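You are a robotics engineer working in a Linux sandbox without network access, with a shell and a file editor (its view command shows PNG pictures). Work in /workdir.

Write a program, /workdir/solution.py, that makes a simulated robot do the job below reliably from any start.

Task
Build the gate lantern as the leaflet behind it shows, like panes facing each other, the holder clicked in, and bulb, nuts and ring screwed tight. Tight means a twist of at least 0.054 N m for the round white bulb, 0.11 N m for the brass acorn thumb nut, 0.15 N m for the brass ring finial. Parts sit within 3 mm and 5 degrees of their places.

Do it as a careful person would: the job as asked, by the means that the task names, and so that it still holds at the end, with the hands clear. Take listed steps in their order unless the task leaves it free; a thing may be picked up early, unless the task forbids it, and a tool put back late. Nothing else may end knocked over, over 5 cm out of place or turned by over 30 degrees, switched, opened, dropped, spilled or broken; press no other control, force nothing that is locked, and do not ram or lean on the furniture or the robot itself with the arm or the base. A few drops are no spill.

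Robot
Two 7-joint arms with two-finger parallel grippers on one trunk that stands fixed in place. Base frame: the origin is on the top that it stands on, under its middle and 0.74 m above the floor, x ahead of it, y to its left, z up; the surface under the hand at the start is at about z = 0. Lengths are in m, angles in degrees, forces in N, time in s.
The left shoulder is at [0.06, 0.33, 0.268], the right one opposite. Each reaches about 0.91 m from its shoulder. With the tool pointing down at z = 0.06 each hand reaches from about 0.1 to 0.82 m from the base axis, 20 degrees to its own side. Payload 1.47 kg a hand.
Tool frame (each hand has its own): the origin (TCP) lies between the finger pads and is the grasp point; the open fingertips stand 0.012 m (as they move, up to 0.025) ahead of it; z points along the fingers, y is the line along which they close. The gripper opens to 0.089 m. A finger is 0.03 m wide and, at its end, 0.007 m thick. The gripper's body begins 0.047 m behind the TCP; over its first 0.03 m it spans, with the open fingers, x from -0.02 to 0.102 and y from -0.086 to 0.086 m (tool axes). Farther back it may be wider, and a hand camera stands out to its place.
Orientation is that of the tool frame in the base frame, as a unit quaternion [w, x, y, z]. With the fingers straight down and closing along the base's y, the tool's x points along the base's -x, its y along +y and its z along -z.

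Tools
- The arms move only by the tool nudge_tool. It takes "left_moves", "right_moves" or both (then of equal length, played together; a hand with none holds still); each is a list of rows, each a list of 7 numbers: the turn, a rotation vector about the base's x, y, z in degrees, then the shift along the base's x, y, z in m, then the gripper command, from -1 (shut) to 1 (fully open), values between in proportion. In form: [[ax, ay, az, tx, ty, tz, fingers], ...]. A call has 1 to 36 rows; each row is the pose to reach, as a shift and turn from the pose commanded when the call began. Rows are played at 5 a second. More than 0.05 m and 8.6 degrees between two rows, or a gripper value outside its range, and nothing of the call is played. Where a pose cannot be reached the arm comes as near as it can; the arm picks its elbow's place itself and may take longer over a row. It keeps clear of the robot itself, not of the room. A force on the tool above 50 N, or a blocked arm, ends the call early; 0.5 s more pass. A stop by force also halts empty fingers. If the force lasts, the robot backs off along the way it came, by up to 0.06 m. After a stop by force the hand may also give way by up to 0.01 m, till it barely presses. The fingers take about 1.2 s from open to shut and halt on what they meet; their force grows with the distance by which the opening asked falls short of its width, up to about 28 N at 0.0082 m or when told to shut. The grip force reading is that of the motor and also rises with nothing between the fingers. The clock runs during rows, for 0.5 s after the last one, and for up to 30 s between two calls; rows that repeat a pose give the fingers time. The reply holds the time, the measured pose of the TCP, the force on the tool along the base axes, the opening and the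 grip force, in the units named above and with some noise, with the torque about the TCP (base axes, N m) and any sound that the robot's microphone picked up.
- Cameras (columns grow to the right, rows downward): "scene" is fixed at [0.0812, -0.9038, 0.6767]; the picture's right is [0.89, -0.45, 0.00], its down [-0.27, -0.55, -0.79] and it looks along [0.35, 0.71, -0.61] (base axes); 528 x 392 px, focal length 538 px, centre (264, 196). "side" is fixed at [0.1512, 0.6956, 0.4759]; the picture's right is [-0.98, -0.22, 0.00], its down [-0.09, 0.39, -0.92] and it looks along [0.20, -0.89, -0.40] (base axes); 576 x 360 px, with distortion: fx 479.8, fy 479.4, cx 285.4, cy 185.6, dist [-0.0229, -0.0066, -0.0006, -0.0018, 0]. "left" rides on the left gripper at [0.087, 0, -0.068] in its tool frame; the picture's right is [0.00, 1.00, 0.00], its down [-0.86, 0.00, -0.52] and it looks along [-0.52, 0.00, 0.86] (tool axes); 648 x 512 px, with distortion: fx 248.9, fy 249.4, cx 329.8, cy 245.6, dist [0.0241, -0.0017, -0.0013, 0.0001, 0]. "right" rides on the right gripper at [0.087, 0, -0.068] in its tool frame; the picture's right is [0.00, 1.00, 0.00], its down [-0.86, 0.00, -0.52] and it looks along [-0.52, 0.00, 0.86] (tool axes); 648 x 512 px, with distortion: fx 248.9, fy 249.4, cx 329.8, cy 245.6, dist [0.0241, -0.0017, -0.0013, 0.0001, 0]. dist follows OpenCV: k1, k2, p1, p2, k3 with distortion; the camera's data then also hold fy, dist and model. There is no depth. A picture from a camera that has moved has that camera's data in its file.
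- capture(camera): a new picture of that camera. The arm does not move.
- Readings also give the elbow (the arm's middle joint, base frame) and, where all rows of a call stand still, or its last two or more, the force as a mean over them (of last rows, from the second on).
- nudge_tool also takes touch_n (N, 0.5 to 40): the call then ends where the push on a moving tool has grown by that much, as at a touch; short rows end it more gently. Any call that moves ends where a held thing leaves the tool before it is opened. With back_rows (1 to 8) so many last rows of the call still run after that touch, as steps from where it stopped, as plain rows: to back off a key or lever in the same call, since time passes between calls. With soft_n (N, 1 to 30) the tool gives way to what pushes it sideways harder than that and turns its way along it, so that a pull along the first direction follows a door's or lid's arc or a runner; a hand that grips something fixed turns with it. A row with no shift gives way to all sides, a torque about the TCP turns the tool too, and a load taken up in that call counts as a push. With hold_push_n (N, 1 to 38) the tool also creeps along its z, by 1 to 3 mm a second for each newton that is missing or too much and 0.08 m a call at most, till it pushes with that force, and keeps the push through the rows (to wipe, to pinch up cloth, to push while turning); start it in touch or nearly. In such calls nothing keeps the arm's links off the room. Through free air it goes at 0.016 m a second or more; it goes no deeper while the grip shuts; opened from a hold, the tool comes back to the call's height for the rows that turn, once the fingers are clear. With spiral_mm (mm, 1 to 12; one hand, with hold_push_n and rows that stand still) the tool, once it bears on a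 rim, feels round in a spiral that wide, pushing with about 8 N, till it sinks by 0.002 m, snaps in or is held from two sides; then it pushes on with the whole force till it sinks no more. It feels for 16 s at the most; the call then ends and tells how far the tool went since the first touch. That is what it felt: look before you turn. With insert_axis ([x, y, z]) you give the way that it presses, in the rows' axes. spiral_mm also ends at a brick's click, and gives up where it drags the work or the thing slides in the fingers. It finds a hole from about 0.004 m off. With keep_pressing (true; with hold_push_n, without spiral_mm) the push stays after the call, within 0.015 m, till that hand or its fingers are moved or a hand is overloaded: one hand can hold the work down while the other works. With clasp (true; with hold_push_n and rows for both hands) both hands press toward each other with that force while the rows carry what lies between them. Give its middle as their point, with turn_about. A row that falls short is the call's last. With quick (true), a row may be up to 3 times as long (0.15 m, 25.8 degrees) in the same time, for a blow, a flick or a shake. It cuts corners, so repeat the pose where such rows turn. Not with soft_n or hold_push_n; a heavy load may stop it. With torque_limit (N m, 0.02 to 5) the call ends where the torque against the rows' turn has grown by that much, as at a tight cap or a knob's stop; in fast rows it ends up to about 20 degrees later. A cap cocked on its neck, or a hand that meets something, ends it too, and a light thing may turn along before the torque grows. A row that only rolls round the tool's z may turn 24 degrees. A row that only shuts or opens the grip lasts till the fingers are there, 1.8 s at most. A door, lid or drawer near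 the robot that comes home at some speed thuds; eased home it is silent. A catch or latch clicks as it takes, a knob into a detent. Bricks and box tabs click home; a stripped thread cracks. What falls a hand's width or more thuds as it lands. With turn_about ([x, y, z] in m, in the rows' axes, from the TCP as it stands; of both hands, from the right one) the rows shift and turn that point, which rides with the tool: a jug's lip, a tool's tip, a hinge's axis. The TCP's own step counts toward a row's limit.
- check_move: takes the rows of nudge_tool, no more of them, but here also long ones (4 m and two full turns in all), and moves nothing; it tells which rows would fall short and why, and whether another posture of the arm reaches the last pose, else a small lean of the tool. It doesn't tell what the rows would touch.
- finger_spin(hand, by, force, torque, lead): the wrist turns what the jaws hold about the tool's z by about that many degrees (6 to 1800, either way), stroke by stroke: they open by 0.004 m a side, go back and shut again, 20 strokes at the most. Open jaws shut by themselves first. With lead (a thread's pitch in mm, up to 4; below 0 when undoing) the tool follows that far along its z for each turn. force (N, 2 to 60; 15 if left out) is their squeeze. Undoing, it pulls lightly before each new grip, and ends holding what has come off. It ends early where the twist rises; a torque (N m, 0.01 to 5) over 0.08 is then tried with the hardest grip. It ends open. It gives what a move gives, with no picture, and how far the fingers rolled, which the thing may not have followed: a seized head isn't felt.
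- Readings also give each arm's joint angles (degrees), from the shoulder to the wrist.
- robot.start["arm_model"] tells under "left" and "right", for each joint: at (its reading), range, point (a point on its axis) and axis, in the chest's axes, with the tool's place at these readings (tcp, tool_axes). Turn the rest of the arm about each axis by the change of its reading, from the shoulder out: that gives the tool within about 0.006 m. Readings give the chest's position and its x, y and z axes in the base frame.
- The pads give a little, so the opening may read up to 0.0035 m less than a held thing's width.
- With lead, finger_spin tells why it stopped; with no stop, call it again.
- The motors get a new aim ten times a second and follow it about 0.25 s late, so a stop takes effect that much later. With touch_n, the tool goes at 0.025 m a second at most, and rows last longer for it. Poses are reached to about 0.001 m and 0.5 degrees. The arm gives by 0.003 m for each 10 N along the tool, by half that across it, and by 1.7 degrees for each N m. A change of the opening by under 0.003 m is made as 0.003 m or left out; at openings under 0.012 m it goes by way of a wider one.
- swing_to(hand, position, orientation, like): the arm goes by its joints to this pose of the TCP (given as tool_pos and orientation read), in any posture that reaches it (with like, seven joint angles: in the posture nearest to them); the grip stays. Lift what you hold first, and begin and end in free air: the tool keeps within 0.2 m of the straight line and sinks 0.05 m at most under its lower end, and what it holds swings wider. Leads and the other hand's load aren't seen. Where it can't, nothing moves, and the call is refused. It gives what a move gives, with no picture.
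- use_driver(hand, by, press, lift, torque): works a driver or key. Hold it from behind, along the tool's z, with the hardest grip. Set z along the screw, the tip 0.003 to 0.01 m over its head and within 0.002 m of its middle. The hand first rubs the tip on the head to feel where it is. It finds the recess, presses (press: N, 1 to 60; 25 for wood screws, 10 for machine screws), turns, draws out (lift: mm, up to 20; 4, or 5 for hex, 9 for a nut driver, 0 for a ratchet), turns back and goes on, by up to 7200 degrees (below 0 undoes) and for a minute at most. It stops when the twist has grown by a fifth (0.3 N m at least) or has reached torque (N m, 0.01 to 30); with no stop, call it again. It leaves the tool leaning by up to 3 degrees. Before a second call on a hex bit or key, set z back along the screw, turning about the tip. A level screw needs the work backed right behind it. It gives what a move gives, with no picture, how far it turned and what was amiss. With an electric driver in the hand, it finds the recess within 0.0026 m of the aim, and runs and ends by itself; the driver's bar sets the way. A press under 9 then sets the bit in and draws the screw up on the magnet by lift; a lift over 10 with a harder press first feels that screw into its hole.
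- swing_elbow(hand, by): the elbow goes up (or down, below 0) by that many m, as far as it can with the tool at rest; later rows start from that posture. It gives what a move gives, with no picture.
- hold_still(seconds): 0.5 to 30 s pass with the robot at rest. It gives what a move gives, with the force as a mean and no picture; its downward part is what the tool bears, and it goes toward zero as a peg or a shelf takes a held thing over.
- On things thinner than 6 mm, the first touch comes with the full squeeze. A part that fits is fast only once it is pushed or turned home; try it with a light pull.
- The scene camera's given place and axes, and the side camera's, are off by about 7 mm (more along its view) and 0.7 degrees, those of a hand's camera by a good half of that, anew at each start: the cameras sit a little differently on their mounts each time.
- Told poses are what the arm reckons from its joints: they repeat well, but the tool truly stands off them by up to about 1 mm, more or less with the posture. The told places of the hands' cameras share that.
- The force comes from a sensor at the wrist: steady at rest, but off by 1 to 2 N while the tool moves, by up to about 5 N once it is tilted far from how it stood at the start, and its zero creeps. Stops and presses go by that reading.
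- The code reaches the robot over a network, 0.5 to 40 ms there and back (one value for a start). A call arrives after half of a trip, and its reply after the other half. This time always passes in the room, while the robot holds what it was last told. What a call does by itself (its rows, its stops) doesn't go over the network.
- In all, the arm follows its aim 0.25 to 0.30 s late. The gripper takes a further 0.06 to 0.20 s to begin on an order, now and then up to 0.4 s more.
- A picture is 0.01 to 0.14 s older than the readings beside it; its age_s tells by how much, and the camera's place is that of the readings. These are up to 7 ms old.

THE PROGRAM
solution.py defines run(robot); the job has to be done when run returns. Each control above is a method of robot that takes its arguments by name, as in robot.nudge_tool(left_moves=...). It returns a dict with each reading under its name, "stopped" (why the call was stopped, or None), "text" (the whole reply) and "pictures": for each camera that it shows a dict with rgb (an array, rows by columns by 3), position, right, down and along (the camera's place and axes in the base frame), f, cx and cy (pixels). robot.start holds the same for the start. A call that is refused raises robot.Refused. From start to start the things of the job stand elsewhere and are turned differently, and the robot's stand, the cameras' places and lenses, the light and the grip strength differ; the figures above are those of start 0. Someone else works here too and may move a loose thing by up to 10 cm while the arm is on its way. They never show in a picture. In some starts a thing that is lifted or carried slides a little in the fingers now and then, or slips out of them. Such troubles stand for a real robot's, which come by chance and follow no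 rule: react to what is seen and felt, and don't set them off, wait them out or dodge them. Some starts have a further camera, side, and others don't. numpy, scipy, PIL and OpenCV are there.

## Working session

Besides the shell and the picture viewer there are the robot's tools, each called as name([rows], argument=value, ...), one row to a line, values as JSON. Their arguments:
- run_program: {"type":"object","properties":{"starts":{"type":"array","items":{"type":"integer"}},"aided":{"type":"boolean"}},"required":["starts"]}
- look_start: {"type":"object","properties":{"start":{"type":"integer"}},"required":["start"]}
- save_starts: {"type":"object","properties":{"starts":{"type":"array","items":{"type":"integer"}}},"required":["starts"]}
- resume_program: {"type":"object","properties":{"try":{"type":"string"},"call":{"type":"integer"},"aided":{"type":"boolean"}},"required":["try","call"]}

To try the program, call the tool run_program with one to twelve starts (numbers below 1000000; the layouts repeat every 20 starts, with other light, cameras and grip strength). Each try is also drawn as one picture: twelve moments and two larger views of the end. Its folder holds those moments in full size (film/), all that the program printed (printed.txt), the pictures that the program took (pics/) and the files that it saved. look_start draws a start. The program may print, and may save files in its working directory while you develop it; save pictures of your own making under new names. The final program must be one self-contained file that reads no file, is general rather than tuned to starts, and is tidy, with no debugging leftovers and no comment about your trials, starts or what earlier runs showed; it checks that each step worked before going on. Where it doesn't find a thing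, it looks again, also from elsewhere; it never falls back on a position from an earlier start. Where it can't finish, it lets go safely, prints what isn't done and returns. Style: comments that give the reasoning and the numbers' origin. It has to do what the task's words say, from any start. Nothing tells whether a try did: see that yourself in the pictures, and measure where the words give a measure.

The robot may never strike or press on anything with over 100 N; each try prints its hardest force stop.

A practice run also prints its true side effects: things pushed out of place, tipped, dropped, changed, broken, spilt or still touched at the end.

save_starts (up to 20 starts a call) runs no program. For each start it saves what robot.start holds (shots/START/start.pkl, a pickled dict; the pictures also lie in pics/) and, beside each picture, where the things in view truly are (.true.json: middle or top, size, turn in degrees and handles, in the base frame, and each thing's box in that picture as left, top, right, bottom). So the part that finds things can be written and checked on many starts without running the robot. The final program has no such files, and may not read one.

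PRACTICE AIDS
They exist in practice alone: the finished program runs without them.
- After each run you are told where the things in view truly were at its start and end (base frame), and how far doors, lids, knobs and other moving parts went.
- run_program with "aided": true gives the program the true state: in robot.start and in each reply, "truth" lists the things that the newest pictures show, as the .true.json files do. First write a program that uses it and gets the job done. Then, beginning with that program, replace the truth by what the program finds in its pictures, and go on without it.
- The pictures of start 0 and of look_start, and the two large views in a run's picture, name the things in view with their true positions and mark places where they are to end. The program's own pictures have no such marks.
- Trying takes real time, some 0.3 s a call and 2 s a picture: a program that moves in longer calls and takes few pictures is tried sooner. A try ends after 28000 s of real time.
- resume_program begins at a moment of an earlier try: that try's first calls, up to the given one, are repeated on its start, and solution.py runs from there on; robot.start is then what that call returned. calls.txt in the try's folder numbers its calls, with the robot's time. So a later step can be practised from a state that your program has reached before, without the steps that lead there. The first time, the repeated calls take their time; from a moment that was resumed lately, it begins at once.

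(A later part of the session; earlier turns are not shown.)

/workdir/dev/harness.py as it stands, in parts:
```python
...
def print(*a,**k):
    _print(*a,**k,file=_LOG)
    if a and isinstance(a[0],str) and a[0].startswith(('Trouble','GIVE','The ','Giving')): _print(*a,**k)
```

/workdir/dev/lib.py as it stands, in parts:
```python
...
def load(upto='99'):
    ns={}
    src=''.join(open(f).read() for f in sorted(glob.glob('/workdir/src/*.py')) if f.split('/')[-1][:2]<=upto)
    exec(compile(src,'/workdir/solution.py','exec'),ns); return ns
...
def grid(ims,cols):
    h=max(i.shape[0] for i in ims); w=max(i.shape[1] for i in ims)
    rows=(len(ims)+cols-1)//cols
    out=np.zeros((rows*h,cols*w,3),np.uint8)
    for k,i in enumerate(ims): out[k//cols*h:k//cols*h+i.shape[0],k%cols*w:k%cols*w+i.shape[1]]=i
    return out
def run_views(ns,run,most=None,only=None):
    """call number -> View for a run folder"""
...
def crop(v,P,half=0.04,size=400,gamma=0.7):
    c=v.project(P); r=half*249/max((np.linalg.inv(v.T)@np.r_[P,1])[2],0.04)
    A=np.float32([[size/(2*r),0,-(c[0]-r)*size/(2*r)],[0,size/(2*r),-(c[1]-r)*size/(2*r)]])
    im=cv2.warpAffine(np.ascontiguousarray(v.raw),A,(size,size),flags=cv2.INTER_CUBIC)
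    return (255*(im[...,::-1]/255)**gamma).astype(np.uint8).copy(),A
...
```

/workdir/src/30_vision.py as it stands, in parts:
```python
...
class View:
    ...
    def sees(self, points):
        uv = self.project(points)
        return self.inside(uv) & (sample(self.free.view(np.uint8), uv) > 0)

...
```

```bash
cd /workdir; sed -n '611,640p' runs/030_start21/log.txt | cut -c1-230; echo; sed -n '471,494p;530,553p' runs/030_start22/log.txt | cut -c1-230
```

```text
== SEAT 14 nut
  grip right 6.0 3.0 0.27  -2 12 [ 3.6  1.  31.4] [-0.39 -0.11 -0.91] [ 0.88  0.24 -0.41]
   [386] t=837.9 nudge r 14  p=[206.6, -285.0, 64.2] F=[-0.2, 0.2, 0.6] Mz=0.01 w=50.0/0.1 j=[13, -25, 4, 170, 2, 59, -1] ez=0.56 
   [387] capture right
  seen [ 0.6 -0.8  0. ] [-0.  0.  0.] 0.66
  grip right 6.0 3.0 0.28  -1 12 [ 3.6  1.  31.4] [-0.39 -0.11 -0.91] [ 0.88  0.24 -0.41]
   [388] t=839.6 nudge r 3  p=[206.7, -287.1, 63.1] F=[0.0, 0.3, 0.9] Mz=0.0 w=28.7/0.1 j=[12, -25, 4, 170, 2, 59, -1] ez=0.56 
   [389] t=841.1 nudge r 5 {'touch_n': 4.0} p=[198.4, -289.2, 44.0] F=[-0.1, 0.1, 0.5] Mz=-0.01 w=28.7/0.0 j=[12, -22, 4, 172, 2, 54, -1] ez=0.56 
   [390] t=842.5 nudge r 1  p=[198.3, -289.2, 44.0] F=[0.0, 0.3, 0.5] Mz=0.01 w=16.8/29.0 j=[12, -22, 4, 172, 2, 54, -1] ez=0.56 
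   [391] t=843.9 nudge r 4  p=[198.6, -289.2, 74.0] F=[0.1, 0.0, 0.8] Mz=-0.01 w=16.8/28.3 j=[13, -30, 4, 171, 2, 63, -1] ez=0.55 
  place score -235.4
   [392] t=851.5 nudge r 35  p=[252.2, -100.8, 183.4] F=[0.2, 0.2, 0.0] Mz=-0.02 w=16.8/28.6 j=[65, -47, -6, 168, -30, 46, -116] ez=0.50 
   [393] capture right
  load [1.79 0.08 0.28] [ 0.03 -0.21  0.  ] [0.51 0.53] -2 3
  lantern [301.25 -53.97  11.93] [-0.    0.03 -0.35] 0.63
   [394] t=852.6 nudge r 1  p=[253.0, -99.7, 178.4] F=[0.1, 0.0, -0.2] Mz=-0.02 w=16.8/27.7 j=[64, -46, -6, 168, -31, 44, -115] ez=0.51 
   [395] t=855.2 nudge r 10 {'touch_n': 3} p=[253.0, -99.4, 171.5] F=[0.8, -0.9, 0.8] Mz=-0.02 w=16.8/27.7 j=[64, -45, -6, 169, -31, 43, -114] ez=0.51 stopped in row 10: TOUCH
  peck [-3.7  0.5] short 7.9 entry 9.0
   [396] t=856.5 nudge r 3  p=[252.0, -100.5, 174.7] F=[0.6, 0.6, 0.1] Mz=-0.05 w=16.8/28.3 j=[64, -46, -6, 169, -30, 44, -115] ez=0.51 
   [397] t=858.4 nudge r 7 {'touch_n': 3} p=[252.8, -100.4, 171.6] F=[1.5, -0.2, 0.8] Mz=-0.02 w=16.8/28.2 j=[64, -45, -6, 169, -31, 43, -115] ez=0.51 stopped in row 7: TOUCH
  peck [-3.3 -0.4] short 8.0 entry 9.0
   [398] t=859.6 nudge r 3  p=[252.6, -100.0, 174.6] F=[0.2, -0.3, 0.2] Mz=0.0 w=16.8/27.8 j=[64, -46, -6, 169, -31, 43, -115] ez=0.51 
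   [399] t=861.7 nudge r 7 {'touch_n': 3} p=[252.9, -99.9, 171.4] F=[0.6, -0.5, 0.6] Mz=-0.03 w=16.8/27.5 j=[64, -46, -6, 169, -31, 43, -114] ez=0.51 stopped in row 7: TOUCH
  peck [-3.4  0. ] short 7.8 entry 9.0
   [400] t=869.5 nudge r 36  p=[256.3, -104.7, 168.5] F=[-3.8, -3.0, 2.4] Mz=0.02 w=16.8/28.3 j=[23, -45, 17, 168, 42, 49, 103] ez=0.51 
  stroke 288 8 {} 3.6 [-3.8 -3.   2.4] [-0.08  0.19  0.02] False
   [401] t=874.5 nudge r 18  p=[256.9, -98.2, 163.8] F=[0.3, 0.1, 0.5] Mz=-0.01 w=26.0/0.0 j=[68, -30, -19, 155, -11, 55, -136] ez=0.55 heard: thud
   [402] t=875.8 nudge r 1  p=[257.0, -98.3, 164.2] F=[0.2, 0.0, 0.8] Mz=-0.02 w=0.0/23.2 j=[68, -30, -19, 155, -11, 55, -135] ez=0.55 
Trouble: the fingers did not close on the nut.
   [403] t=877.0 nudge r 1  p=[257.0, -98.3, 164.1] F=[0.2, 0.2, 0.4] Mz=-0.01 w=13.9/0.2 j=[68, -30, -19, 155, -11, 55, -135] ez=0.55 

== SEAT 13 nut
  grip right 6.0 2.6 0.13  24 12 [ 3.8  0.  31.4] [-0.41  0.   -0.91] [ 0.91  0.   -0.41]
   [290] t=588.6 nudge r 15  p=[207.2, -391.1, 65.6] F=[-0.2, -0.7, 0.4] Mz=-0.03 w=49.9/0.0 j=[-11, -25, -5, 169, -9, 59, -8] ez=0.56 
   [291] capture right
  seen [0.1 1.1 0. ] [-0.  0. -0.] 0.73
  grip right 6.0 2.6 0.13  24 12 [ 3.8  0.  31.4] [-0.41 -0.   -0.91] [ 0.91  0.   -0.41]
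   [292] t=590.2 nudge r 3  p=[206.2, -389.9, 61.6] F=[-0.4, -0.1, 0.2] Mz=0.01 w=28.8/0.0 j=[-10, -24, -5, 170, -9, 58, -8] ez=0.56 
   [293] t=591.8 nudge r 5 {'touch_n': 4.0} p=[197.7, -389.7, 42.5] F=[-0.5, -0.2, 0.3] Mz=0.01 w=28.8/0.1 j=[-11, -22, -5, 172, -10, 53, -8] ez=0.56 
   [294] t=593.1 nudge r 1  p=[197.7, -389.6, 42.5] F=[-0.6, -0.2, 0.3] Mz=0.01 w=16.7/28.3 j=[-11, -22, -5, 172, -10, 53, -8] ez=0.56 
   [295] t=594.4 nudge r 4  p=[197.5, -389.6, 72.9] F=[-0.4, -0.4, -0.1] Mz=-0.01 w=16.7/28.1 j=[-11, -30, -5, 171, -10, 62, -9] ez=0.55 
  place score -269.6
   [296] t=601.8 nudge r 34  p=[342.5, -200.7, 182.2] F=[-0.2, -0.2, -0.1] Mz=0.03 w=16.7/28.2 j=[42, -44, -10, 166, -34, 44, -114] ez=0.51 
   [297] capture right
  load [-0.93 -0.27 -0.18] [ 0.04 -0.09 -0.  ] [0.57 0.54] -2 -1
  lantern [ 301.83 -155.29   11.73] [-0.02  0.04 -0.42] 0.64
   [298] t=602.8 nudge r 1  p=[342.6, -200.3, 176.3] F=[-0.4, -0.4, -0.1] Mz=0.04 w=16.7/27.6 j=[41, -43, -9, 167, -34, 43, -113] ez=0.52 
   [299] t=605.7 nudge r 10 {'touch_n': 3} p=[343.1, -200.2, 169.1] F=[0.3, -1.2, 0.5] Mz=0.05 w=16.7/27.5 j=[41, -42, -9, 168, -35, 41, -112] ez=0.52 stopped in row 10: TOUCH
  peck [-3.6  0.4] short 7.2 entry 9.0
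   [300] t=613.4 nudge r 36  p=[344.9, -207.9, 166.6] F=[-2.9, -2.1, 1.7] Mz=0.04 w=16.7/28.1 j=[4, -41, 12, 167, 38, 43, 107] ez=0.52 
  stroke 288 8 {} 3.3 [-2.9 -2.1  1.7] [0.08 0.06 0.04] False
   [301] t=617.7 nudge r 18  p=[349.6, -202.0, 164.0] F=[0.0, -0.4, 0.0] Mz=0.02 w=26.0/0.0 j=[45, -27, -21, 152, -12, 54, -135] ez=0.55 heard: thud
   [302] t=619.3 nudge r 1  p=[349.7, -201.8, 164.6] F=[0.5, -1.4, 1.7] Mz=0.02 w=0.0/21.6 j=[45, -27, -21, 152, -12, 54, -135] ez=0.55 
Trouble: the fingers did not close on the nut.
   [303] t=620.4 nudge r 1  p=[349.3, -201.8, 164.2] F=[0.0, -0.6, -0.1] Mz=0.01 w=13.9/0.0 j=[45, -27, -21, 152, -12, 54, -135] ez=0.55 
== SEAT 13 nut
  grip right 6.0 2.5 0.67  -34 12 [ 3.6 -1.  31.4] [-0.39  0.11 -0.91] [ 0.88 -0.24 -0.41]
   [336] t=690.4 nudge r 34  p=[206.6, -284.8, 64.5] F=[-0.2, -0.2, 0.0] Mz=0.01 w=48.7/0.0 j=[-2, -27, 9, 171, 14, 60, 11] ez=0.55 
   [337] capture right
  seen [-0.7  1.3 -0. ] [-0.  0.  0.] 0.72
  grip right 6.0 2.5 0.65  -35 12 [ 3.6 -1.  31.4] [-0.39  0.11 -0.91] [ 0.88 -0.24 -0.41]
   [338] t=692.5 nudge r 3  p=[206.5, -283.2, 62.4] F=[-0.1, -0.4, 0.3] Mz=0.0 w=28.8/0.0 j=[-1, -27, 9, 172, 15, 59, 11] ez=0.55 
   [339] t=694.0 nudge r 5 {'touch_n': 4.0} p=[197.7, -281.0, 43.0] F=[-0.3, -0.4, 0.2] Mz=0.0 w=28.8/0.0 j=[0, -24, 10, 174, 16, 54, 10] ez=0.56 
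   [340] t=695.4 nudge r 1  p=[197.7, -281.0, 43.0] F=[-0.1, -0.4, 0.1] Mz=0.0 w=16.7/28.3 j=[0, -24, 10, 174, 16, 54, 10] ez=0.56 
   [341] t=696.7 nudge r 4  p=[198.0, -280.8, 73.0] F=[0.1, -0.5, 0.2] Mz=0.0 w=16.7/28.0 j=[-1, -32, 9, 173, 15, 63, 12] ez=0.54 
  place score -30.3
   [342] t=704.5 nudge r 36  p=[342.8, -200.0, 182.9] F=[-0.3, -0.2, -0.1] Mz=0.03 w=16.7/28.0 j=[42, -44, -9, 166, -34, 45, -113] ez=0.52 
   [343] capture right
  load [-0.33 -0.27 -0.06] [ 0.05 -0.09 -0.  ] [0.56 0.56] -2 0
  lantern [ 301.83 -154.4    11.92] [-0.05  0.02 -0.58] 0.57
   [344] t=705.5 nudge r 1  p=[343.6, -199.5, 176.4] F=[-0.4, -1.0, 0.0] Mz=0.09 w=16.7/28.1 j=[41, -43, -9, 167, -34, 43, -113] ez=0.52 
   [345] t=708.1 nudge r 10 {'touch_n': 3} p=[343.5, -199.3, 169.8] F=[-0.2, -0.9, 0.5] Mz=0.04 w=16.7/28.0 j=[41, -42, -9, 167, -35, 42, -112] ez=0.52 stopped in row 10: TOUCH
  peck [-3.5  0.5] short 7.5 entry 9.0
   [346] t=715.9 nudge r 36  p=[347.0, -208.9, 168.4] F=[-0.8, -4.3, 3.8] Mz=0.05 w=16.7/27.9 j=[4, -41, 12, 166, 38, 43, 106] ez=0.52 
  stroke 288 8 {} 4.7 [-0.8 -4.3  3.8] [0.02 0.06 0.05] False
   [347] t=720.9 nudge r 18  p=[349.7, -200.9, 163.7] F=[-0.1, -0.3, 0.1] Mz=0.02 w=26.0/0.1 j=[45, -27, -21, 152, -12, 54, -136] ez=0.55 heard: thud
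   [348] t=722.0 nudge r 1  p=[350.4, -200.9, 164.8] F=[-0.4, -1.4, 2.0] Mz=0.03 w=0.0/22.2 j=[45, -27, -20, 152, -11, 54, -135] ez=0.55 
Trouble: the fingers did not close on the nut.
   [349] t=723.1 nudge r 1  p=[350.2, -200.9, 164.4] F=[-0.5, -0.4, 0.3] Mz=0.02 w=13.9/0.1 j=[45, -27, -20, 152, -12, 54, -135] ez=0.55 
```

```bash
cd /workdir; sed -n '546,573p' runs/030_start28/log.txt | cut -c1-260; echo; sed -n '502,512p;568,574p' runs/030_start37/log.txt | cut -c1-230; grep -h "grip " runs/030_start{21,22,28,37}/log.txt | grep -v strok| tail -50 | cut -c1-120
```

```text
== SEAT 14 nut
  grip right 6.0 2.6 0.43  13 12 [ 1.2  1.2 30.7] [-0.19 -0.19 -0.96] [ 0.68  0.68 -0.28]
   [336] t=713.9 nudge r 13  p=[201.8, -240.1, 66.0] F=[0.8, 1.7, -1.2] Mz=0.02 w=50.0/0.0 j=[22, -33, 16, 174, 7, 55, -16] ez=0.54 
   [337] capture right
  seen [-0.8  1.   0. ] [-0. -0. -0.] 0.55
  grip right 6.0 2.6 0.43  13 12 [ 1.2  1.2 30.7] [-0.19 -0.19 -0.96] [ 0.68  0.68 -0.28]
   [338] t=715.5 nudge r 3  p=[200.8, -240.1, 62.8] F=[0.8, 1.4, -0.9] Mz=0.02 w=28.8/0.1 j=[22, -33, 16, 174, 8, 54, -15] ez=0.54 
   [339] t=717.1 nudge r 5 {'touch_n': 4.0} p=[196.6, -244.3, 42.8] F=[0.9, 1.2, -0.4] Mz=-0.01 w=28.8/0.0 j=[22, -29, 17, 176, 8, 48, -15] ez=0.55 
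   [340] t=718.5 nudge r 1  p=[196.2, -243.6, 42.3] F=[1.1, 1.1, -1.2] Mz=0.0 w=16.8/27.9 j=[22, -29, 17, 176, 8, 48, -15] ez=0.55 
   [341] t=719.8 nudge r 4  p=[196.4, -243.4, 72.2] F=[1.2, 1.5, -1.4] Mz=0.0 w=16.8/27.5 j=[23, -37, 16, 175, 8, 58, -15] ez=0.53 
  place score -378.6
   [342] t=726.4 nudge r 30  p=[253.9, 0.1, 181.7] F=[0.1, 1.0, -0.9] Mz=-0.03 w=16.8/28.2 j=[64, -22, -1, 151, -16, 39, -130] ez=0.56 
   [343] capture right
  load [-0.75 -0.06 -0.16] [ 0.04 -0.09 -0.  ] [0.66 0.71] 0 -2
  lantern [300.09  46.89  11.97] [-0.02  0.05 -0.03] 0.69
   [344] t=727.4 nudge r 1  p=[251.3, -0.3, 175.3] F=[0.5, 1.1, -0.9] Mz=-0.03 w=16.8/27.1 j=[64, -21, -1, 151, -16, 39, -129] ez=0.56 
   [345] capture right
  load [ 0.   -0.05 -0.05] [ 0.02 -0.   -0.  ] [0.69 0.71] -2 0
  lantern [300.01  47.1   11.8 ] [-0.05  0.04 -0.03] 0.67
   [346] t=728.5 nudge r 1  p=[251.3, -0.3, 175.4] F=[0.4, 0.8, -0.9] Mz=-0.02 w=16.8/27.9 j=[64, -21, -1, 151, -16, 39, -129] ez=0.56 
   [347] t=731.4 nudge r 10 {'touch_n': 3} p=[252.1, -0.7, 168.3] F=[1.3, 1.1, 0.1] Mz=-0.03 w=16.8/27.6 j=[64, -20, 0, 152, -17, 37, -129] ez=0.56 stopped in row 10: TOUCH
  peck [-2.5 -0.5] short 7.1 entry 9.0
   [348] t=739.1 nudge r 36  p=[255.6, -3.6, 165.1] F=[-1.0, 1.3, -1.2] Mz=0.02 w=16.8/27.8 j=[40, -20, 16, 151, 26, 39, 119] ez=0.56 
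  stroke 288 8 {} 3.2 [-1.   1.3 -1.2] [-0.09 -0.02  0.02] False
   [349] t=743.5 nudge r 17  p=[254.9, 1.0, 163.7] F=[-0.5, 0.7, -0.8] Mz=-0.04 w=25.6/0.1 j=[64, -12, -4, 141, -1, 51, -143] ez=0.57 heard: thud, thud, thud
   [350] t=744.8 nudge r 1  p=[254.7, 1.0, 163.5] F=[-0.5, 0.3, -1.2] Mz=-0.01 w=0.0/22.9 j=[64, -12, -4, 141, -1, 51, -143] ez=0.57 
Trouble: the fingers did not close on the nut.
   [351] t=746.0 nudge r 1  p=[254.6, 1.1, 163.6] F=[-0.3, 1.3, -0.7] Mz=0.0 w=14.1/0.0 j=[64, -12, -4, 141, -1, 51, -143] ez=0.57 

== SEAT 12 nut
  grip right 6.0 2.5 0.65  -34 12 [ 3.6 -1.  31.4] [-0.39  0.11 -0.91] [ 0.88 -0.24 -0.41]
   [316] t=608.2 nudge r 12  p=[208.3, -283.4, 64.1] F=[-0.8, -0.2, 1.4] Mz=-0.01 w=29.5/0.0 j=[1, -27, 6, 171, 13, 59, 12] ez=0.55 
   [317] capture right
  seen [ 0.5 -0.2 -0. ] [0. 0. 0.] 0.67
  grip right 6.0 2.5 0.66  -34 12 [ 3.6 -1.  31.4] [-0.39  0.11 -0.91] [ 0.88 -0.24 -0.41]
   [318] t=610.4 nudge r 3  p=[207.2, -283.1, 62.3] F=[-0.8, -0.1, 1.2] Mz=0.0 w=29.5/0.0 j=[1, -27, 6, 172, 13, 59, 12] ez=0.55 
   [319] t=612.0 nudge r 5 {'touch_n': 4.0} p=[198.6, -281.5, 43.3] F=[-0.6, 0.0, 1.3] Mz=0.0 w=29.5/0.1 j=[2, -24, 6, 174, 15, 53, 12] ez=0.56 
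   [320] t=613.4 nudge r 1  p=[198.9, -281.0, 43.4] F=[-0.4, 0.2, 1.0] Mz=0.01 w=16.8/28.4 j=[2, -24, 6, 174, 15, 53, 12] ez=0.56 
   [321] t=614.7 nudge r 4  p=[198.7, -280.9, 74.0] F=[-0.8, 0.0, 1.1] Mz=0.0 w=16.8/28.1 j=[2, -32, 6, 172, 13, 63, 13] ez=0.54 
  place score -1900.1
== SEAT 13 nut
  grip right 6.0 2.6 0.12  23 12 [ 3.8  0.  31.4] [-0.41  0.   -0.91] [ 0.91  0.   -0.41]
   [359] t=728.0 nudge r 15  p=[207.5, -390.2, 64.3] F=[-0.5, 0.1, 1.4] Mz=0.02 w=50.0/0.1 j=[-1, -25, -15, 169, -14, 60, -4] ez=0.55 
   [360] capture right
  seen [ 3.3 -1.8 -0. ] [ 0. -0.  0.] 0.08
Trouble: the nut is not where it was.
   [361] t=729.0 nudge r 1  p=[207.3, -390.1, 64.2] F=[-0.6, -0.1, 1.2] Mz=0.01 w=58.0/0.1 j=[-1, -25, -15, 169, -14, 60, -4] ez=0.56 
  grip left 6.0 3.0 0.0  12 12 [ 0.  0. 97.] [ 0.  0. -1.] [-0. -1.  0.]
  grip left 6.0 3.0 0.42  -97 12 [ 1.6 -0.  95.7] [-0.01 -0.28 -0.96] [-0.96  0.    0.28]
  grip left 6.0 3.0 0.44  -96 12 [ 1.6 -0.  95.7] [-0.   -0.28 -0.96] [-0.96  0.    0.28]
  grip left 6.0 3.0 0.12  87 12 [ 0.   0.  92.5] [-0.  0. -1.] [1. 0. 0.]
  grip left 6.0 3.0 0.12  88 12 [ 0.   0.  92.5] [ 0.  0. -1.] [1. 0. 0.]
  grip left 6.0 3.0 0.11  87 12 [ 0.   0.  92.5] [-0.  0. -1.] [1. 0. 0.]
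  grip left 6.0 3.0 0.11  87 12 [ 0.   0.  92.5] [ 0.  0. -1.] [1. 0. 0.]
  grip left 6.0 3.0 0.12  88 12 [ 0.   0.  92.5] [ 0. -0. -1.] [1. 0. 0.]
  grip left 6.0 3.0 0.12  88 12 [ 0.   0.  92.5] [ 0. -0. -1.] [1. 0. 0.]
  grip right 6.0 3.0 0.03  -35 12 [  0.  -46.5  26.1] [ 0. -0. -1.] [1. 0. 0.]
  grip right 6.0 3.0 0.03  -35 12 [  0.  -46.5  26.1] [ 0. -0. -1.] [1. 0. 0.]
  grip right 6.0 2.5 0.11  31 12 [ 0.5  1.7 30.7] [-0.07 -0.27 -0.96] [ 0.25  0.93 -0.28]
  grip right 6.0 2.5 0.11  31 12 [ 0.5  1.7 30.7] [-0.07 -0.27 -0.96] [ 0.25  0.93 -0.28]
  grip right 6.0 2.5 0.11  -47 12 [ 0.   0.  27.5] [ 0. -0. -1.] [0.97 0.26 0.  ]
  grip right 6.0 2.5 0.11  -47 12 [ 0.   0.  27.5] [ 0. -0. -1.] [0.97 0.26 0.  ]
  grip right 6.0 2.6 0.43  13 12 [ 1.2  1.2 30.7] [-0.19 -0.19 -0.96] [ 0.68  0.68 -0.28]
  grip right 6.0 2.6 0.43  13 12 [ 1.2  1.2 30.7] [-0.19 -0.19 -0.96] [ 0.68  0.68 -0.28]
  grip left 6.0 3.0 0.01  -44 7 [19.9  4.2  6.2] [ 0.2  -0.07 -0.98] [-0.01 -0.    1.  ]
  grip left 5.3 2.9 0.01  -44 7 [19.9  4.2  6.3] [ 0.2  -0.07 -0.98] [-0.01 -0.    1.  ]
  grip left 6.0 3.0 0.0  -18 12 [ 0.   0.  54.4] [ 0.  0. -1.] [ 0.26 -0.97  0.  ]
  grip left 6.0 3.0 0.0  -18 12 [ 0.   0.  54.4] [ 0. -0. -1.] [ 0.26 -0.97  0.  ]
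  grip left 6.0 3.0 0.0  -26 12 [ 0.   0.  68.8] [-0. -0. -1.] [ 0.26 -0.97  0.  ]
  grip left 6.0 3.0 0.0  -26 12 [ 0.   0.  68.8] [-0. -0. -1.] [ 0.26 -0.97  0.  ]
  grip left 6.0 3.0 0.0  -30 12 [ 0.  0. 97.] [-0. -0. -1.] [-0. -1.  0.]
  grip left 6.0 3.0 0.0  -28 12 [ 0.  0. 97.] [-0. -0. -1.] [-0. -1.  0.]
  grip left 6.0 3.0 0.0  -28 12 [ 0.  0. 97.] [-0. -0. -1.] [-0. -1.  0.]
  grip left 6.0 3.0 0.0  -25 12 [ 0.  0. 97.] [-0. -0. -1.] [-0. -1.  0.]
  grip left 6.0 3.0 0.0  -40 12 [ 0.  0. 97.] [ 0. -0. -1.] [-0. -1.  0.]
  grip left 6.0 3.0 0.0  -38 12 [ 0.  0. 97.] [ 0. -0. -1.] [-0. -1.  0.]
  grip left 6.0 3.0 0.01  44 12 [ 0.  0. 97.] [ 0. -0. -1.] [1. 0. 0.]
  grip left 6.0 3.0 0.01  44 12 [ 0.  0. 97.] [ 0. -0. -1.] [1. 0. 0.]
  grip left 6.0 3.0 0.0  37 12 [ 0.  0. 97.] [-0. -0. -1.] [-0. -1.  0.]
  grip left 6.0 3.0 0.0  38 12 [ 0.  0. 97.] [-0. -0. -1.] [-0. -1.  0.]
  grip left 6.0 3.0 0.01  -39 12 [ 0.   0.  92.5] [-0. -0. -1.] [-1.  0.  0.]
  grip left 6.0 3.0 0.01  -38 12 [ 0.   0.  92.5] [-0. -0. -1.] [-1.  0.  0.]
  grip left 6.0 3.0 0.02  -57 12 [ 0.   0.  92.5] [ 0. -0. -1.] [-1.  0.  0.]
  grip left 6.0 3.0 0.02  -57 12 [ 0.   0.  92.5] [ 0. -0. -1.] [-1.  0.  0.]
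  grip left 6.0 3.0 0.03  -63 12 [ 0.   0.  92.5] [-0. -0. -1.] [-1.  0.  0.]
  grip left 6.0 3.0 0.03  -62 12 [ 0.   0.  92.5] [-0. -0. -1.] [-1.  0.  0.]
  grip left 6.0 3.0 0.01  -48 12 [ 0.   0.  92.5] [ 0. -0. -1.] [-1.  0.  0.]
  grip left 6.0 3.0 0.01  -49 12 [ 0.   0.  92.5] [ 0. -0. -1.] [-1.  0.  0.]
  grip right 6.0 3.0 0.05  9 12 [  0.  -46.5  26.1] [ 0.  0. -1.] [1. 0. 0.]
  grip right 6.0 3.0 0.04  9 12 [  0.  -46.5  26.1] [ 0. -0. -1.] [1. 0. 0.]
  grip right 6.0 2.5 0.65  -34 12 [ 3.6 -1.  31.4] [-0.39  0.11 -0.91] [ 0.88 -0.24 -0.41]
  grip right 6.0 2.5 0.66  -34 12 [ 3.6 -1.  31.4] [-0.39  0.11 -0.91] [ 0.88 -0.24 -0.41]
  grip right 6.0 2.6 0.12  23 12 [ 3.8  0.  31.4] [-0.41  0.   -0.91] [ 0.91  0.   -0.41]
  grip right 6.0 2.6 0.17  2 12 [ 3.8  0.  31.4] [-0.41 -0.   -0.91] [ 0.91  0.   -0.41]
  grip right 6.0 2.6 0.18  2 12 [ 3.8  0.  31.4] [-0.41 -0.   -0.91] [ 0.91  0.   -0.41]
  grip right 6.0 2.6 0.2  -8 12 [ 0.6 -0.6 29.3] [-0.1   0.1  -0.99] [ 0.7  -0.7  -0.14]
  grip right 6.0 2.5 0.2  -8 12 [ 0.6 -0.6 29.3] [-0.1   0.1  -0.99] [ 0.7  -0.7  -0.14]
```

```bash
cd /workdir; ls runs/030_start37 | head -50; grep -n "stock\|on guide" runs/030_start37/log.txt | cut -c1-200; sed -n '610,622p;681,690p' runs/030_start37/log.txt | cut -c1-200; python - <<'E'
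import pickle,glob,numpy as np
for f in sorted(glob.glob('/workdir/runs/030_start37/state_1[2-5]*.pkl')):
    st=pickle.load(open(f,'rb'))
    print(f.split('/')[-1],[(k,(T[:3,3]*1000).round().tolist()) for k,T in st['site']['loose'] if k=='nut'], (st['site']['T'][:3,3]*1000).round())
E
```

```text
calls.txt
film
film.png
log.txt
looks.pkl
pics
printed.txt
solution.py
state_0_39.pkl
state_10_282.pkl
state_11_297.pkl
state_12_315.pkl
state_13_358.pkl
state_13_393.pkl
state_14_439.pkl
state_15_481.pkl
state_15_514.pkl
state_15_547.pkl
state_15_580.pkl
state_15_613.pkl
state_15_646.pkl
state_15_679.pkl
state_1_81.pkl
state_2_97.pkl
state_3_125.pkl
state_3_164.pkl
state_4_182.pkl
state_5_199.pkl
state_6_216.pkl
state_7_233.pkl
state_8_250.pkl
state_9_265.pkl
42:  stock [('top ', 0.69), ('roof', 0.61), ('post', 0.6), ('post', 0.55), ('post', 0.54), ('post', 0.53), ('rain', 0.73), ('ambe', 0.74), ('ambe', 0.66), ('bulb', 0.64), ('opal', 0.67), ('opal', 0.56
227:  on guide post [ 8.  -1.5 12.2] 9.5 0.08
228:  stock [('top ', 0.7), ('roof', 0.58), ('post', 0.62), ('post', 0.61), ('post', 0.58), ('post', 0.56), ('rain', 0.74), ('ambe', 0.75), ('ambe', 0.71), ('opal', 0.67), ('opal', 0.48), ('ring', 0.5
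607:  on guide nut [ 0.3  6.7 -0.8] 1.6 0.21
608:  stock [('roof', 0.56), ('rain', 0.73), ('ring', 0.5), ('nut', 0.68), ('nut', 0.55), ('nut', 0.54)]
781:  on guide nut [-3.5  1.5  0. ] 0.8 0.1
782:  stock [('roof', 0.55), ('rain', 0.74), ('ring', 0.51), ('nut', 0.56)]
819:  on guide nut [ 1.5 -6.7  0.3] 0.6 0.08
820:  stock [('roof', 0.54), ('rain', 0.74), ('ring', 0.48), ('nut', 0.56)]
857:  on guide nut [-3.6  1.3  0.1] 0.8 0.11
858:  stock [('roof', 0.54), ('rain', 0.75), ('ring', 0.48), ('nut', 0.58)]
895:  on guide nut [-3.7  1.3 -0.2] 1.4 0.11
896:  stock [('roof', 0.54), ('rain', 0.73), ('ring', 0.49), ('nut', 0.57)]
933:  on guide nut [ 1.  -6.7 -0.8] 0.5 0.14
934:  stock [('roof', 0.54), ('rain', 0.72), ('ring', 0.51), ('nut', 0.56)]
971:  on guide nut [-3.6  1.4 -0. ] 1.1 0.09
972:  stock [('roof', 0.55), ('rain', 0.74), ('ring', 0.48), ('nut', 0.58)]
== SEAT 13 nut
  grip right 6.0 2.6 0.17  2 12 [ 3.8  0.  31.4] [-0.41 -0.   -0.91] [ 0.91  0.   -0.41]
   [394] t=796.3 nudge r 32  p=[207.5, -334.5, 64.4] F=[-0.5, 0.7, 1.3] Mz=0.05 w=48.9/0.1 j=[4, -27, -6, 171, -4, 60, 2] ez=0.55 
   [395] capture right
  seen [-0.1  0.4 -0. ] [-0.  0. -0.] 0.65
  grip right 6.0 2.6 0.18  2 12 [ 3.8  0.  31.4] [-0.41 -0.   -0.91] [ 0.91  0.   -0.41]
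   [396] t=798.3 nudge r 3  p=[208.7, -334.8, 62.4] F=[-0.2, 0.4, 1.0] Mz=0.03 w=28.8/0.0 j=[4, -26, -6, 171, -4, 59, 2] ez=0.55 
   [397] t=799.8 nudge r 5 {'touch_n': 4.0} p=[199.7, -335.1, 43.2] F=[-0.4, 0.5, 1.2] Mz=0.04 w=28.8/0.0 j=[4, -23, -6, 173, -4, 54, 2] ez=0.56 
   [398] t=801.2 nudge r 1  p=[199.7, -335.0, 43.2] F=[-0.2, 0.2, 1.4] Mz=0.03 w=16.8/28.2 j=[4, -23, -6, 173, -4, 54, 2] ez=0.56 
   [399] t=802.5 nudge r 4  p=[199.4, -335.0, 73.6] F=[-0.2, 0.1, 0.6] Mz=0.03 w=16.8/20.0 j=[4, -31, -6, 172, -4, 63, 2] ez=0.55 
  place score -613.3
   [400] t=809.9 nudge r 34  p=[343.8, -199.6, 182.9] F=[0.7, -0.8, -1.3] Mz=0.06 w=16.8/28.2 j=[51, -45, -18, 165, -42, 48, -107] ez=0.51 
   [401] capture right
== SEAT 14 nut
  grip right 6.0 2.6 0.2  -8 12 [ 0.6 -0.6 29.3] [-0.1   0.1  -0.99] [ 0.7  -0.7  -0.14]
   [440] t=923.9 nudge r 17  p=[209.3, -445.0, 66.3] F=[-0.5, 0.1, 0.3] Mz=0.02 w=49.6/0.0 j=[-20, -38, -26, 176, -19, 50, 20] ez=0.53 
   [441] capture right
  seen [ 0.2  0.4 -0. ] [-0.  0.  0.] 0.61
  grip right 6.0 2.5 0.2  -8 12 [ 0.6 -0.6 29.3] [-0.1   0.1  -0.99] [ 0.7  -0.7  -0.14]
   [442] t=925.5 nudge r 3  p=[210.2, -445.0, 63.2] F=[0.6, 0.0, 0.4] Mz=0.04 w=28.8/0.2 j=[-20, -37, -26, 176, -19, 48, 20] ez=0.53 
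   [443] t=927.0 nudge r 5 {'touch_n': 4.0} p=[208.2, -443.6, 41.2] F=[0.2, 0.4, 0.5] Mz=0.03 w=28.8/0.0 j=[-19, -31, -27, 178, -20, 41, 20] ez=0.54 
   [444] t=928.4 nudge r 1  p=[207.9, -443.3, 41.0] F=[-0.1, 0.2, 0.4] Mz=0.02 w=16.8/27.6 j=[-20, -31, -27, 178, -20, 41, 20] ez=0.54 
   [445] t=929.7 nudge r 4  p=[208.1, -443.1, 71.4] F=[0.1, -0.1, -0.2] Mz=0.02 w=16.8/28.4 j=[-19, -41, -26, 176, -20, 52, 21] ez=0.52 
state_12_315.pkl [('nut', [195.0, -390.0, 12.0]), ('nut', [207.0, -442.0, 12.0]), ('nut', [195.0, -280.0, 12.0]), ('nut', [196.0, -335.0, 12.0])] [ 300. -155.   12.]
state_13_358.pkl [('nut', [195.0, -390.0, 12.0]), ('nut', [207.0, -442.0, 12.0]), ('nut', [196.0, -335.0, 12.0])] [ 302. -153.   12.]
state_13_393.pkl [('nut', [207.0, -443.0, 12.0]), ('nut', [235.0, -312.0, 12.0]), ('nut', [196.0, -335.0, 12.0])] [ 302. -154.   12.]
state_14_439.pkl [('nut', [207.0, -443.0, 12.0]), ('nut', [235.0, -312.0, 12.0])] [ 304. -154.   11.]
state_15_481.pkl [('nut', [235.0, -312.0, 12.0])] [ 305. -154.   11.]
state_15_514.pkl [('nut', [236.0, -312.0, 12.0])] [ 304. -154.   11.]
state_15_547.pkl [('nut', [235.0, -312.0, 12.0])] [ 304. -154.   11.]
state_15_580.pkl [('nut', [236.0, -312.0, 12.0])] [ 304. -154.   11.]
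state_15_613.pkl [('nut', [236.0, -312.0, 12.0])] [ 304. -154.   11.]
state_15_646.pkl [('nut', [235.0, -312.0, 12.0])] [ 304. -154.   11.]
state_15_679.pkl [('nut', [236.0, -312.0, 12.0])] [ 304. -154.   11.]
```

```bash
cd /workdir; ls runs/030_start37/pics | tail -5; python - <<'E'
import json,glob
for r in ('030_start37','030_start22','030_start21','030_start28'):
    fs=sorted(glob.glob(f'/workdir/runs/{r}/**/*.true.json',recursive=True))
    print(r,len(fs),fs[-1:] )
E
ls runs/030_start37/film; cat runs/030_start37/printed.txt | tail -20 | cut -c1-300
```

```text
733_right.png
735_right.json
735_right.png
737_right.json
737_right.png
030_start37 0 []
030_start22 0 []
030_start21 0 []
030_start28 0 []
00_0s.png
01_35s.png
02_77s.png
03_171s.png
04_242s.png
05_337s.png
06_472s.png
07_650s.png
08_853s.png
09_1063s.png
10_1247s.png
11_1427s.png
Trouble-DROP post tool [0.205 0.054 0.139] foot z 0.042
Trouble: the post slipped out of the fingers.
Trouble: the nut is not where it was.
Trouble: there is no way to take hold of the nut.
Trouble: there is no way to take hold of the nut.
Trouble: there is no way to take hold of the nut.
Trouble: there is no way to take hold of the nut.
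Trouble: there is no way to take hold of the nut.
Trouble: there is no way to take hold of the nut.
Trouble: there is no way to take hold of the nut.
GIVE UP seven attempts at one step failed
```

```bash
cd /workdir/dev; cat > t1.py <<'E'
from lib import *
ns=load()
V=run_views(ns,'030_start37',only=list(range(482,515)))
ims=[crop(v,np.array([0.27,-0.315,0.015]),0.11,500)[0] for n,v in V.items() if v.hand=='right' and v.sees(np.array([[0.24,-0.31,0.02]]))[0]]
print(len(ims))
cv2.imwrite('../v/a.png',grid(ims[:6],3))
E
python t1.py
```

```text
8
```

View /workdir/v/a.png

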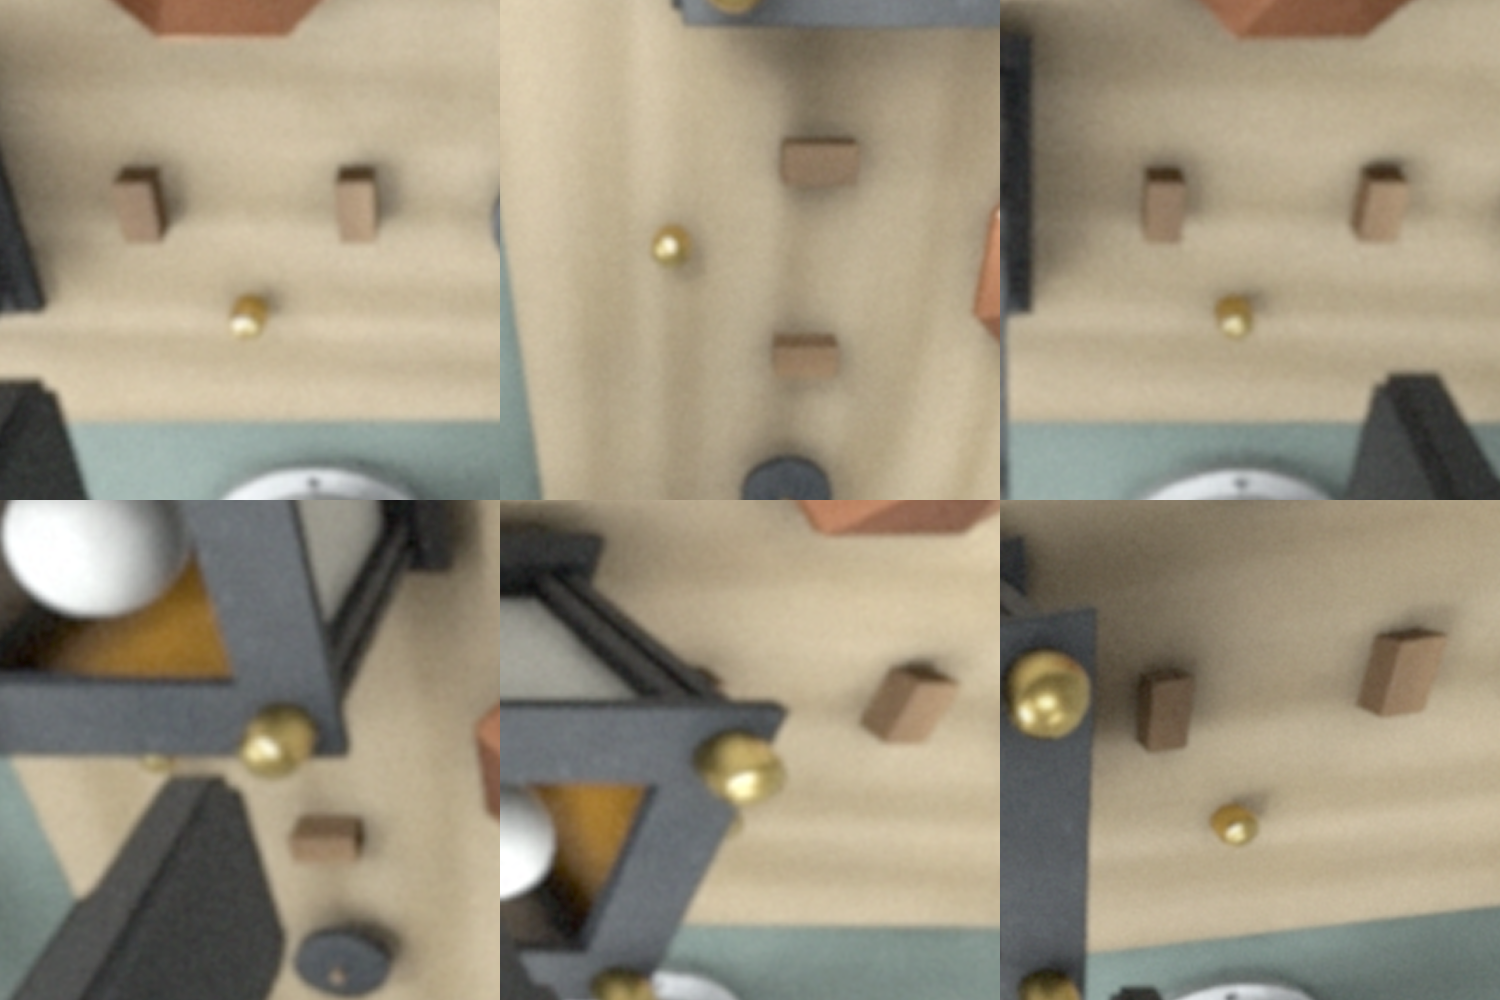

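```bash
cd /workdir; ls shots | head -50; python - <<'E'
import json,glob
for s in range(0,20,1):
    fs=sorted(glob.glob(f'/workdir/shots/{s}/pics/*scene*.true.json'))
    if not fs: continue
    d=json.load(open(fs[0]))
    L=d if isinstance(d,list) else d.get('things',d)
    if s==0: print([ (t['name']) for t in L])
    print(s,[(t['name'][:12],t.get('centre'),t.get('yaw'),t.get('size')) for t in L if 'frame' in t['name'] or 'block' in t['name']])
E
```

```text
0
1
10
11
12
13
14
15
16
17
18
19
2
3
4
5
6
7
8
9
['silver cone reflector', 'grooved corner post', 'amber pane', 'grooved corner post', 'opal pane', 'grooved corner post', 'amber pane', 'grooved corner post', 'opal pane', 'square top frame', 'copper lantern roof', 'black rain disc', 'ivory lamp holder', 'round white bulb', 'brass acorn thumb nut', 'brass acorn thumb nut']
0 [('square top f', [0.345, -0.32, 0.031], -90.0, [0.118, 0.118, 0.006])]
1 [('square top f', [0.295, -0.22, 0.031], -90.0, [0.118, 0.118, 0.006])]
2 [('square top f', [0.295, -0.32, 0.031], -90.0, [0.118, 0.118, 0.006])]
3 [('square top f', [0.345, -0.32, 0.031], -90.0, [0.118, 0.118, 0.006])]
4 [('square top f', [0.345, -0.22, 0.031], -90.0, [0.118, 0.118, 0.006])]
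5 [('square top f', [0.295, -0.27, 0.031], -90.0, [0.118, 0.118, 0.006])]
6 [('square top f', [0.345, -0.27, 0.031], -90.0, [0.118, 0.118, 0.006])]
7 [('square top f', [0.345, -0.12, 0.031], -90.0, [0.118, 0.118, 0.006])]
8 [('square top f', [0.295, -0.12, 0.031], -90.0, [0.118, 0.118, 0.006])]
9 [('square top f', [0.345, -0.22, 0.031], -90.0, [0.118, 0.118, 0.006])]
10 [('square top f', [0.345, -0.22, 0.031], -90.0, [0.118, 0.118, 0.006])]
11 [('square top f', [0.345, -0.22, 0.031], -90.0, [0.118, 0.118, 0.006])]
12 [('square top f', [0.295, -0.27, 0.031], -90.0, [0.118, 0.118, 0.006])]
13 [('square top f', [0.345, -0.22, 0.031], -90.0, [0.118, 0.118, 0.006])]
14 [('square top f', [0.345, -0.12, 0.031], -90.0, [0.118, 0.118, 0.006])]
15 [('square top f', [0.295, -0.17, 0.031], -90.0, [0.118, 0.118, 0.006])]
16 [('square top f', [0.345, -0.22, 0.031], -90.0, [0.118, 0.118, 0.006])]
17 [('square top f', [0.295, -0.32, 0.031], -90.0, [0.118, 0.118, 0.006])]
18 [('square top f', [0.345, -0.17, 0.031], -90.0, [0.118, 0.118, 0.006])]
19 [('square top f', [0.345, -0.22, 0.031], -90.0, [0.118, 0.118, 0.006])]
```

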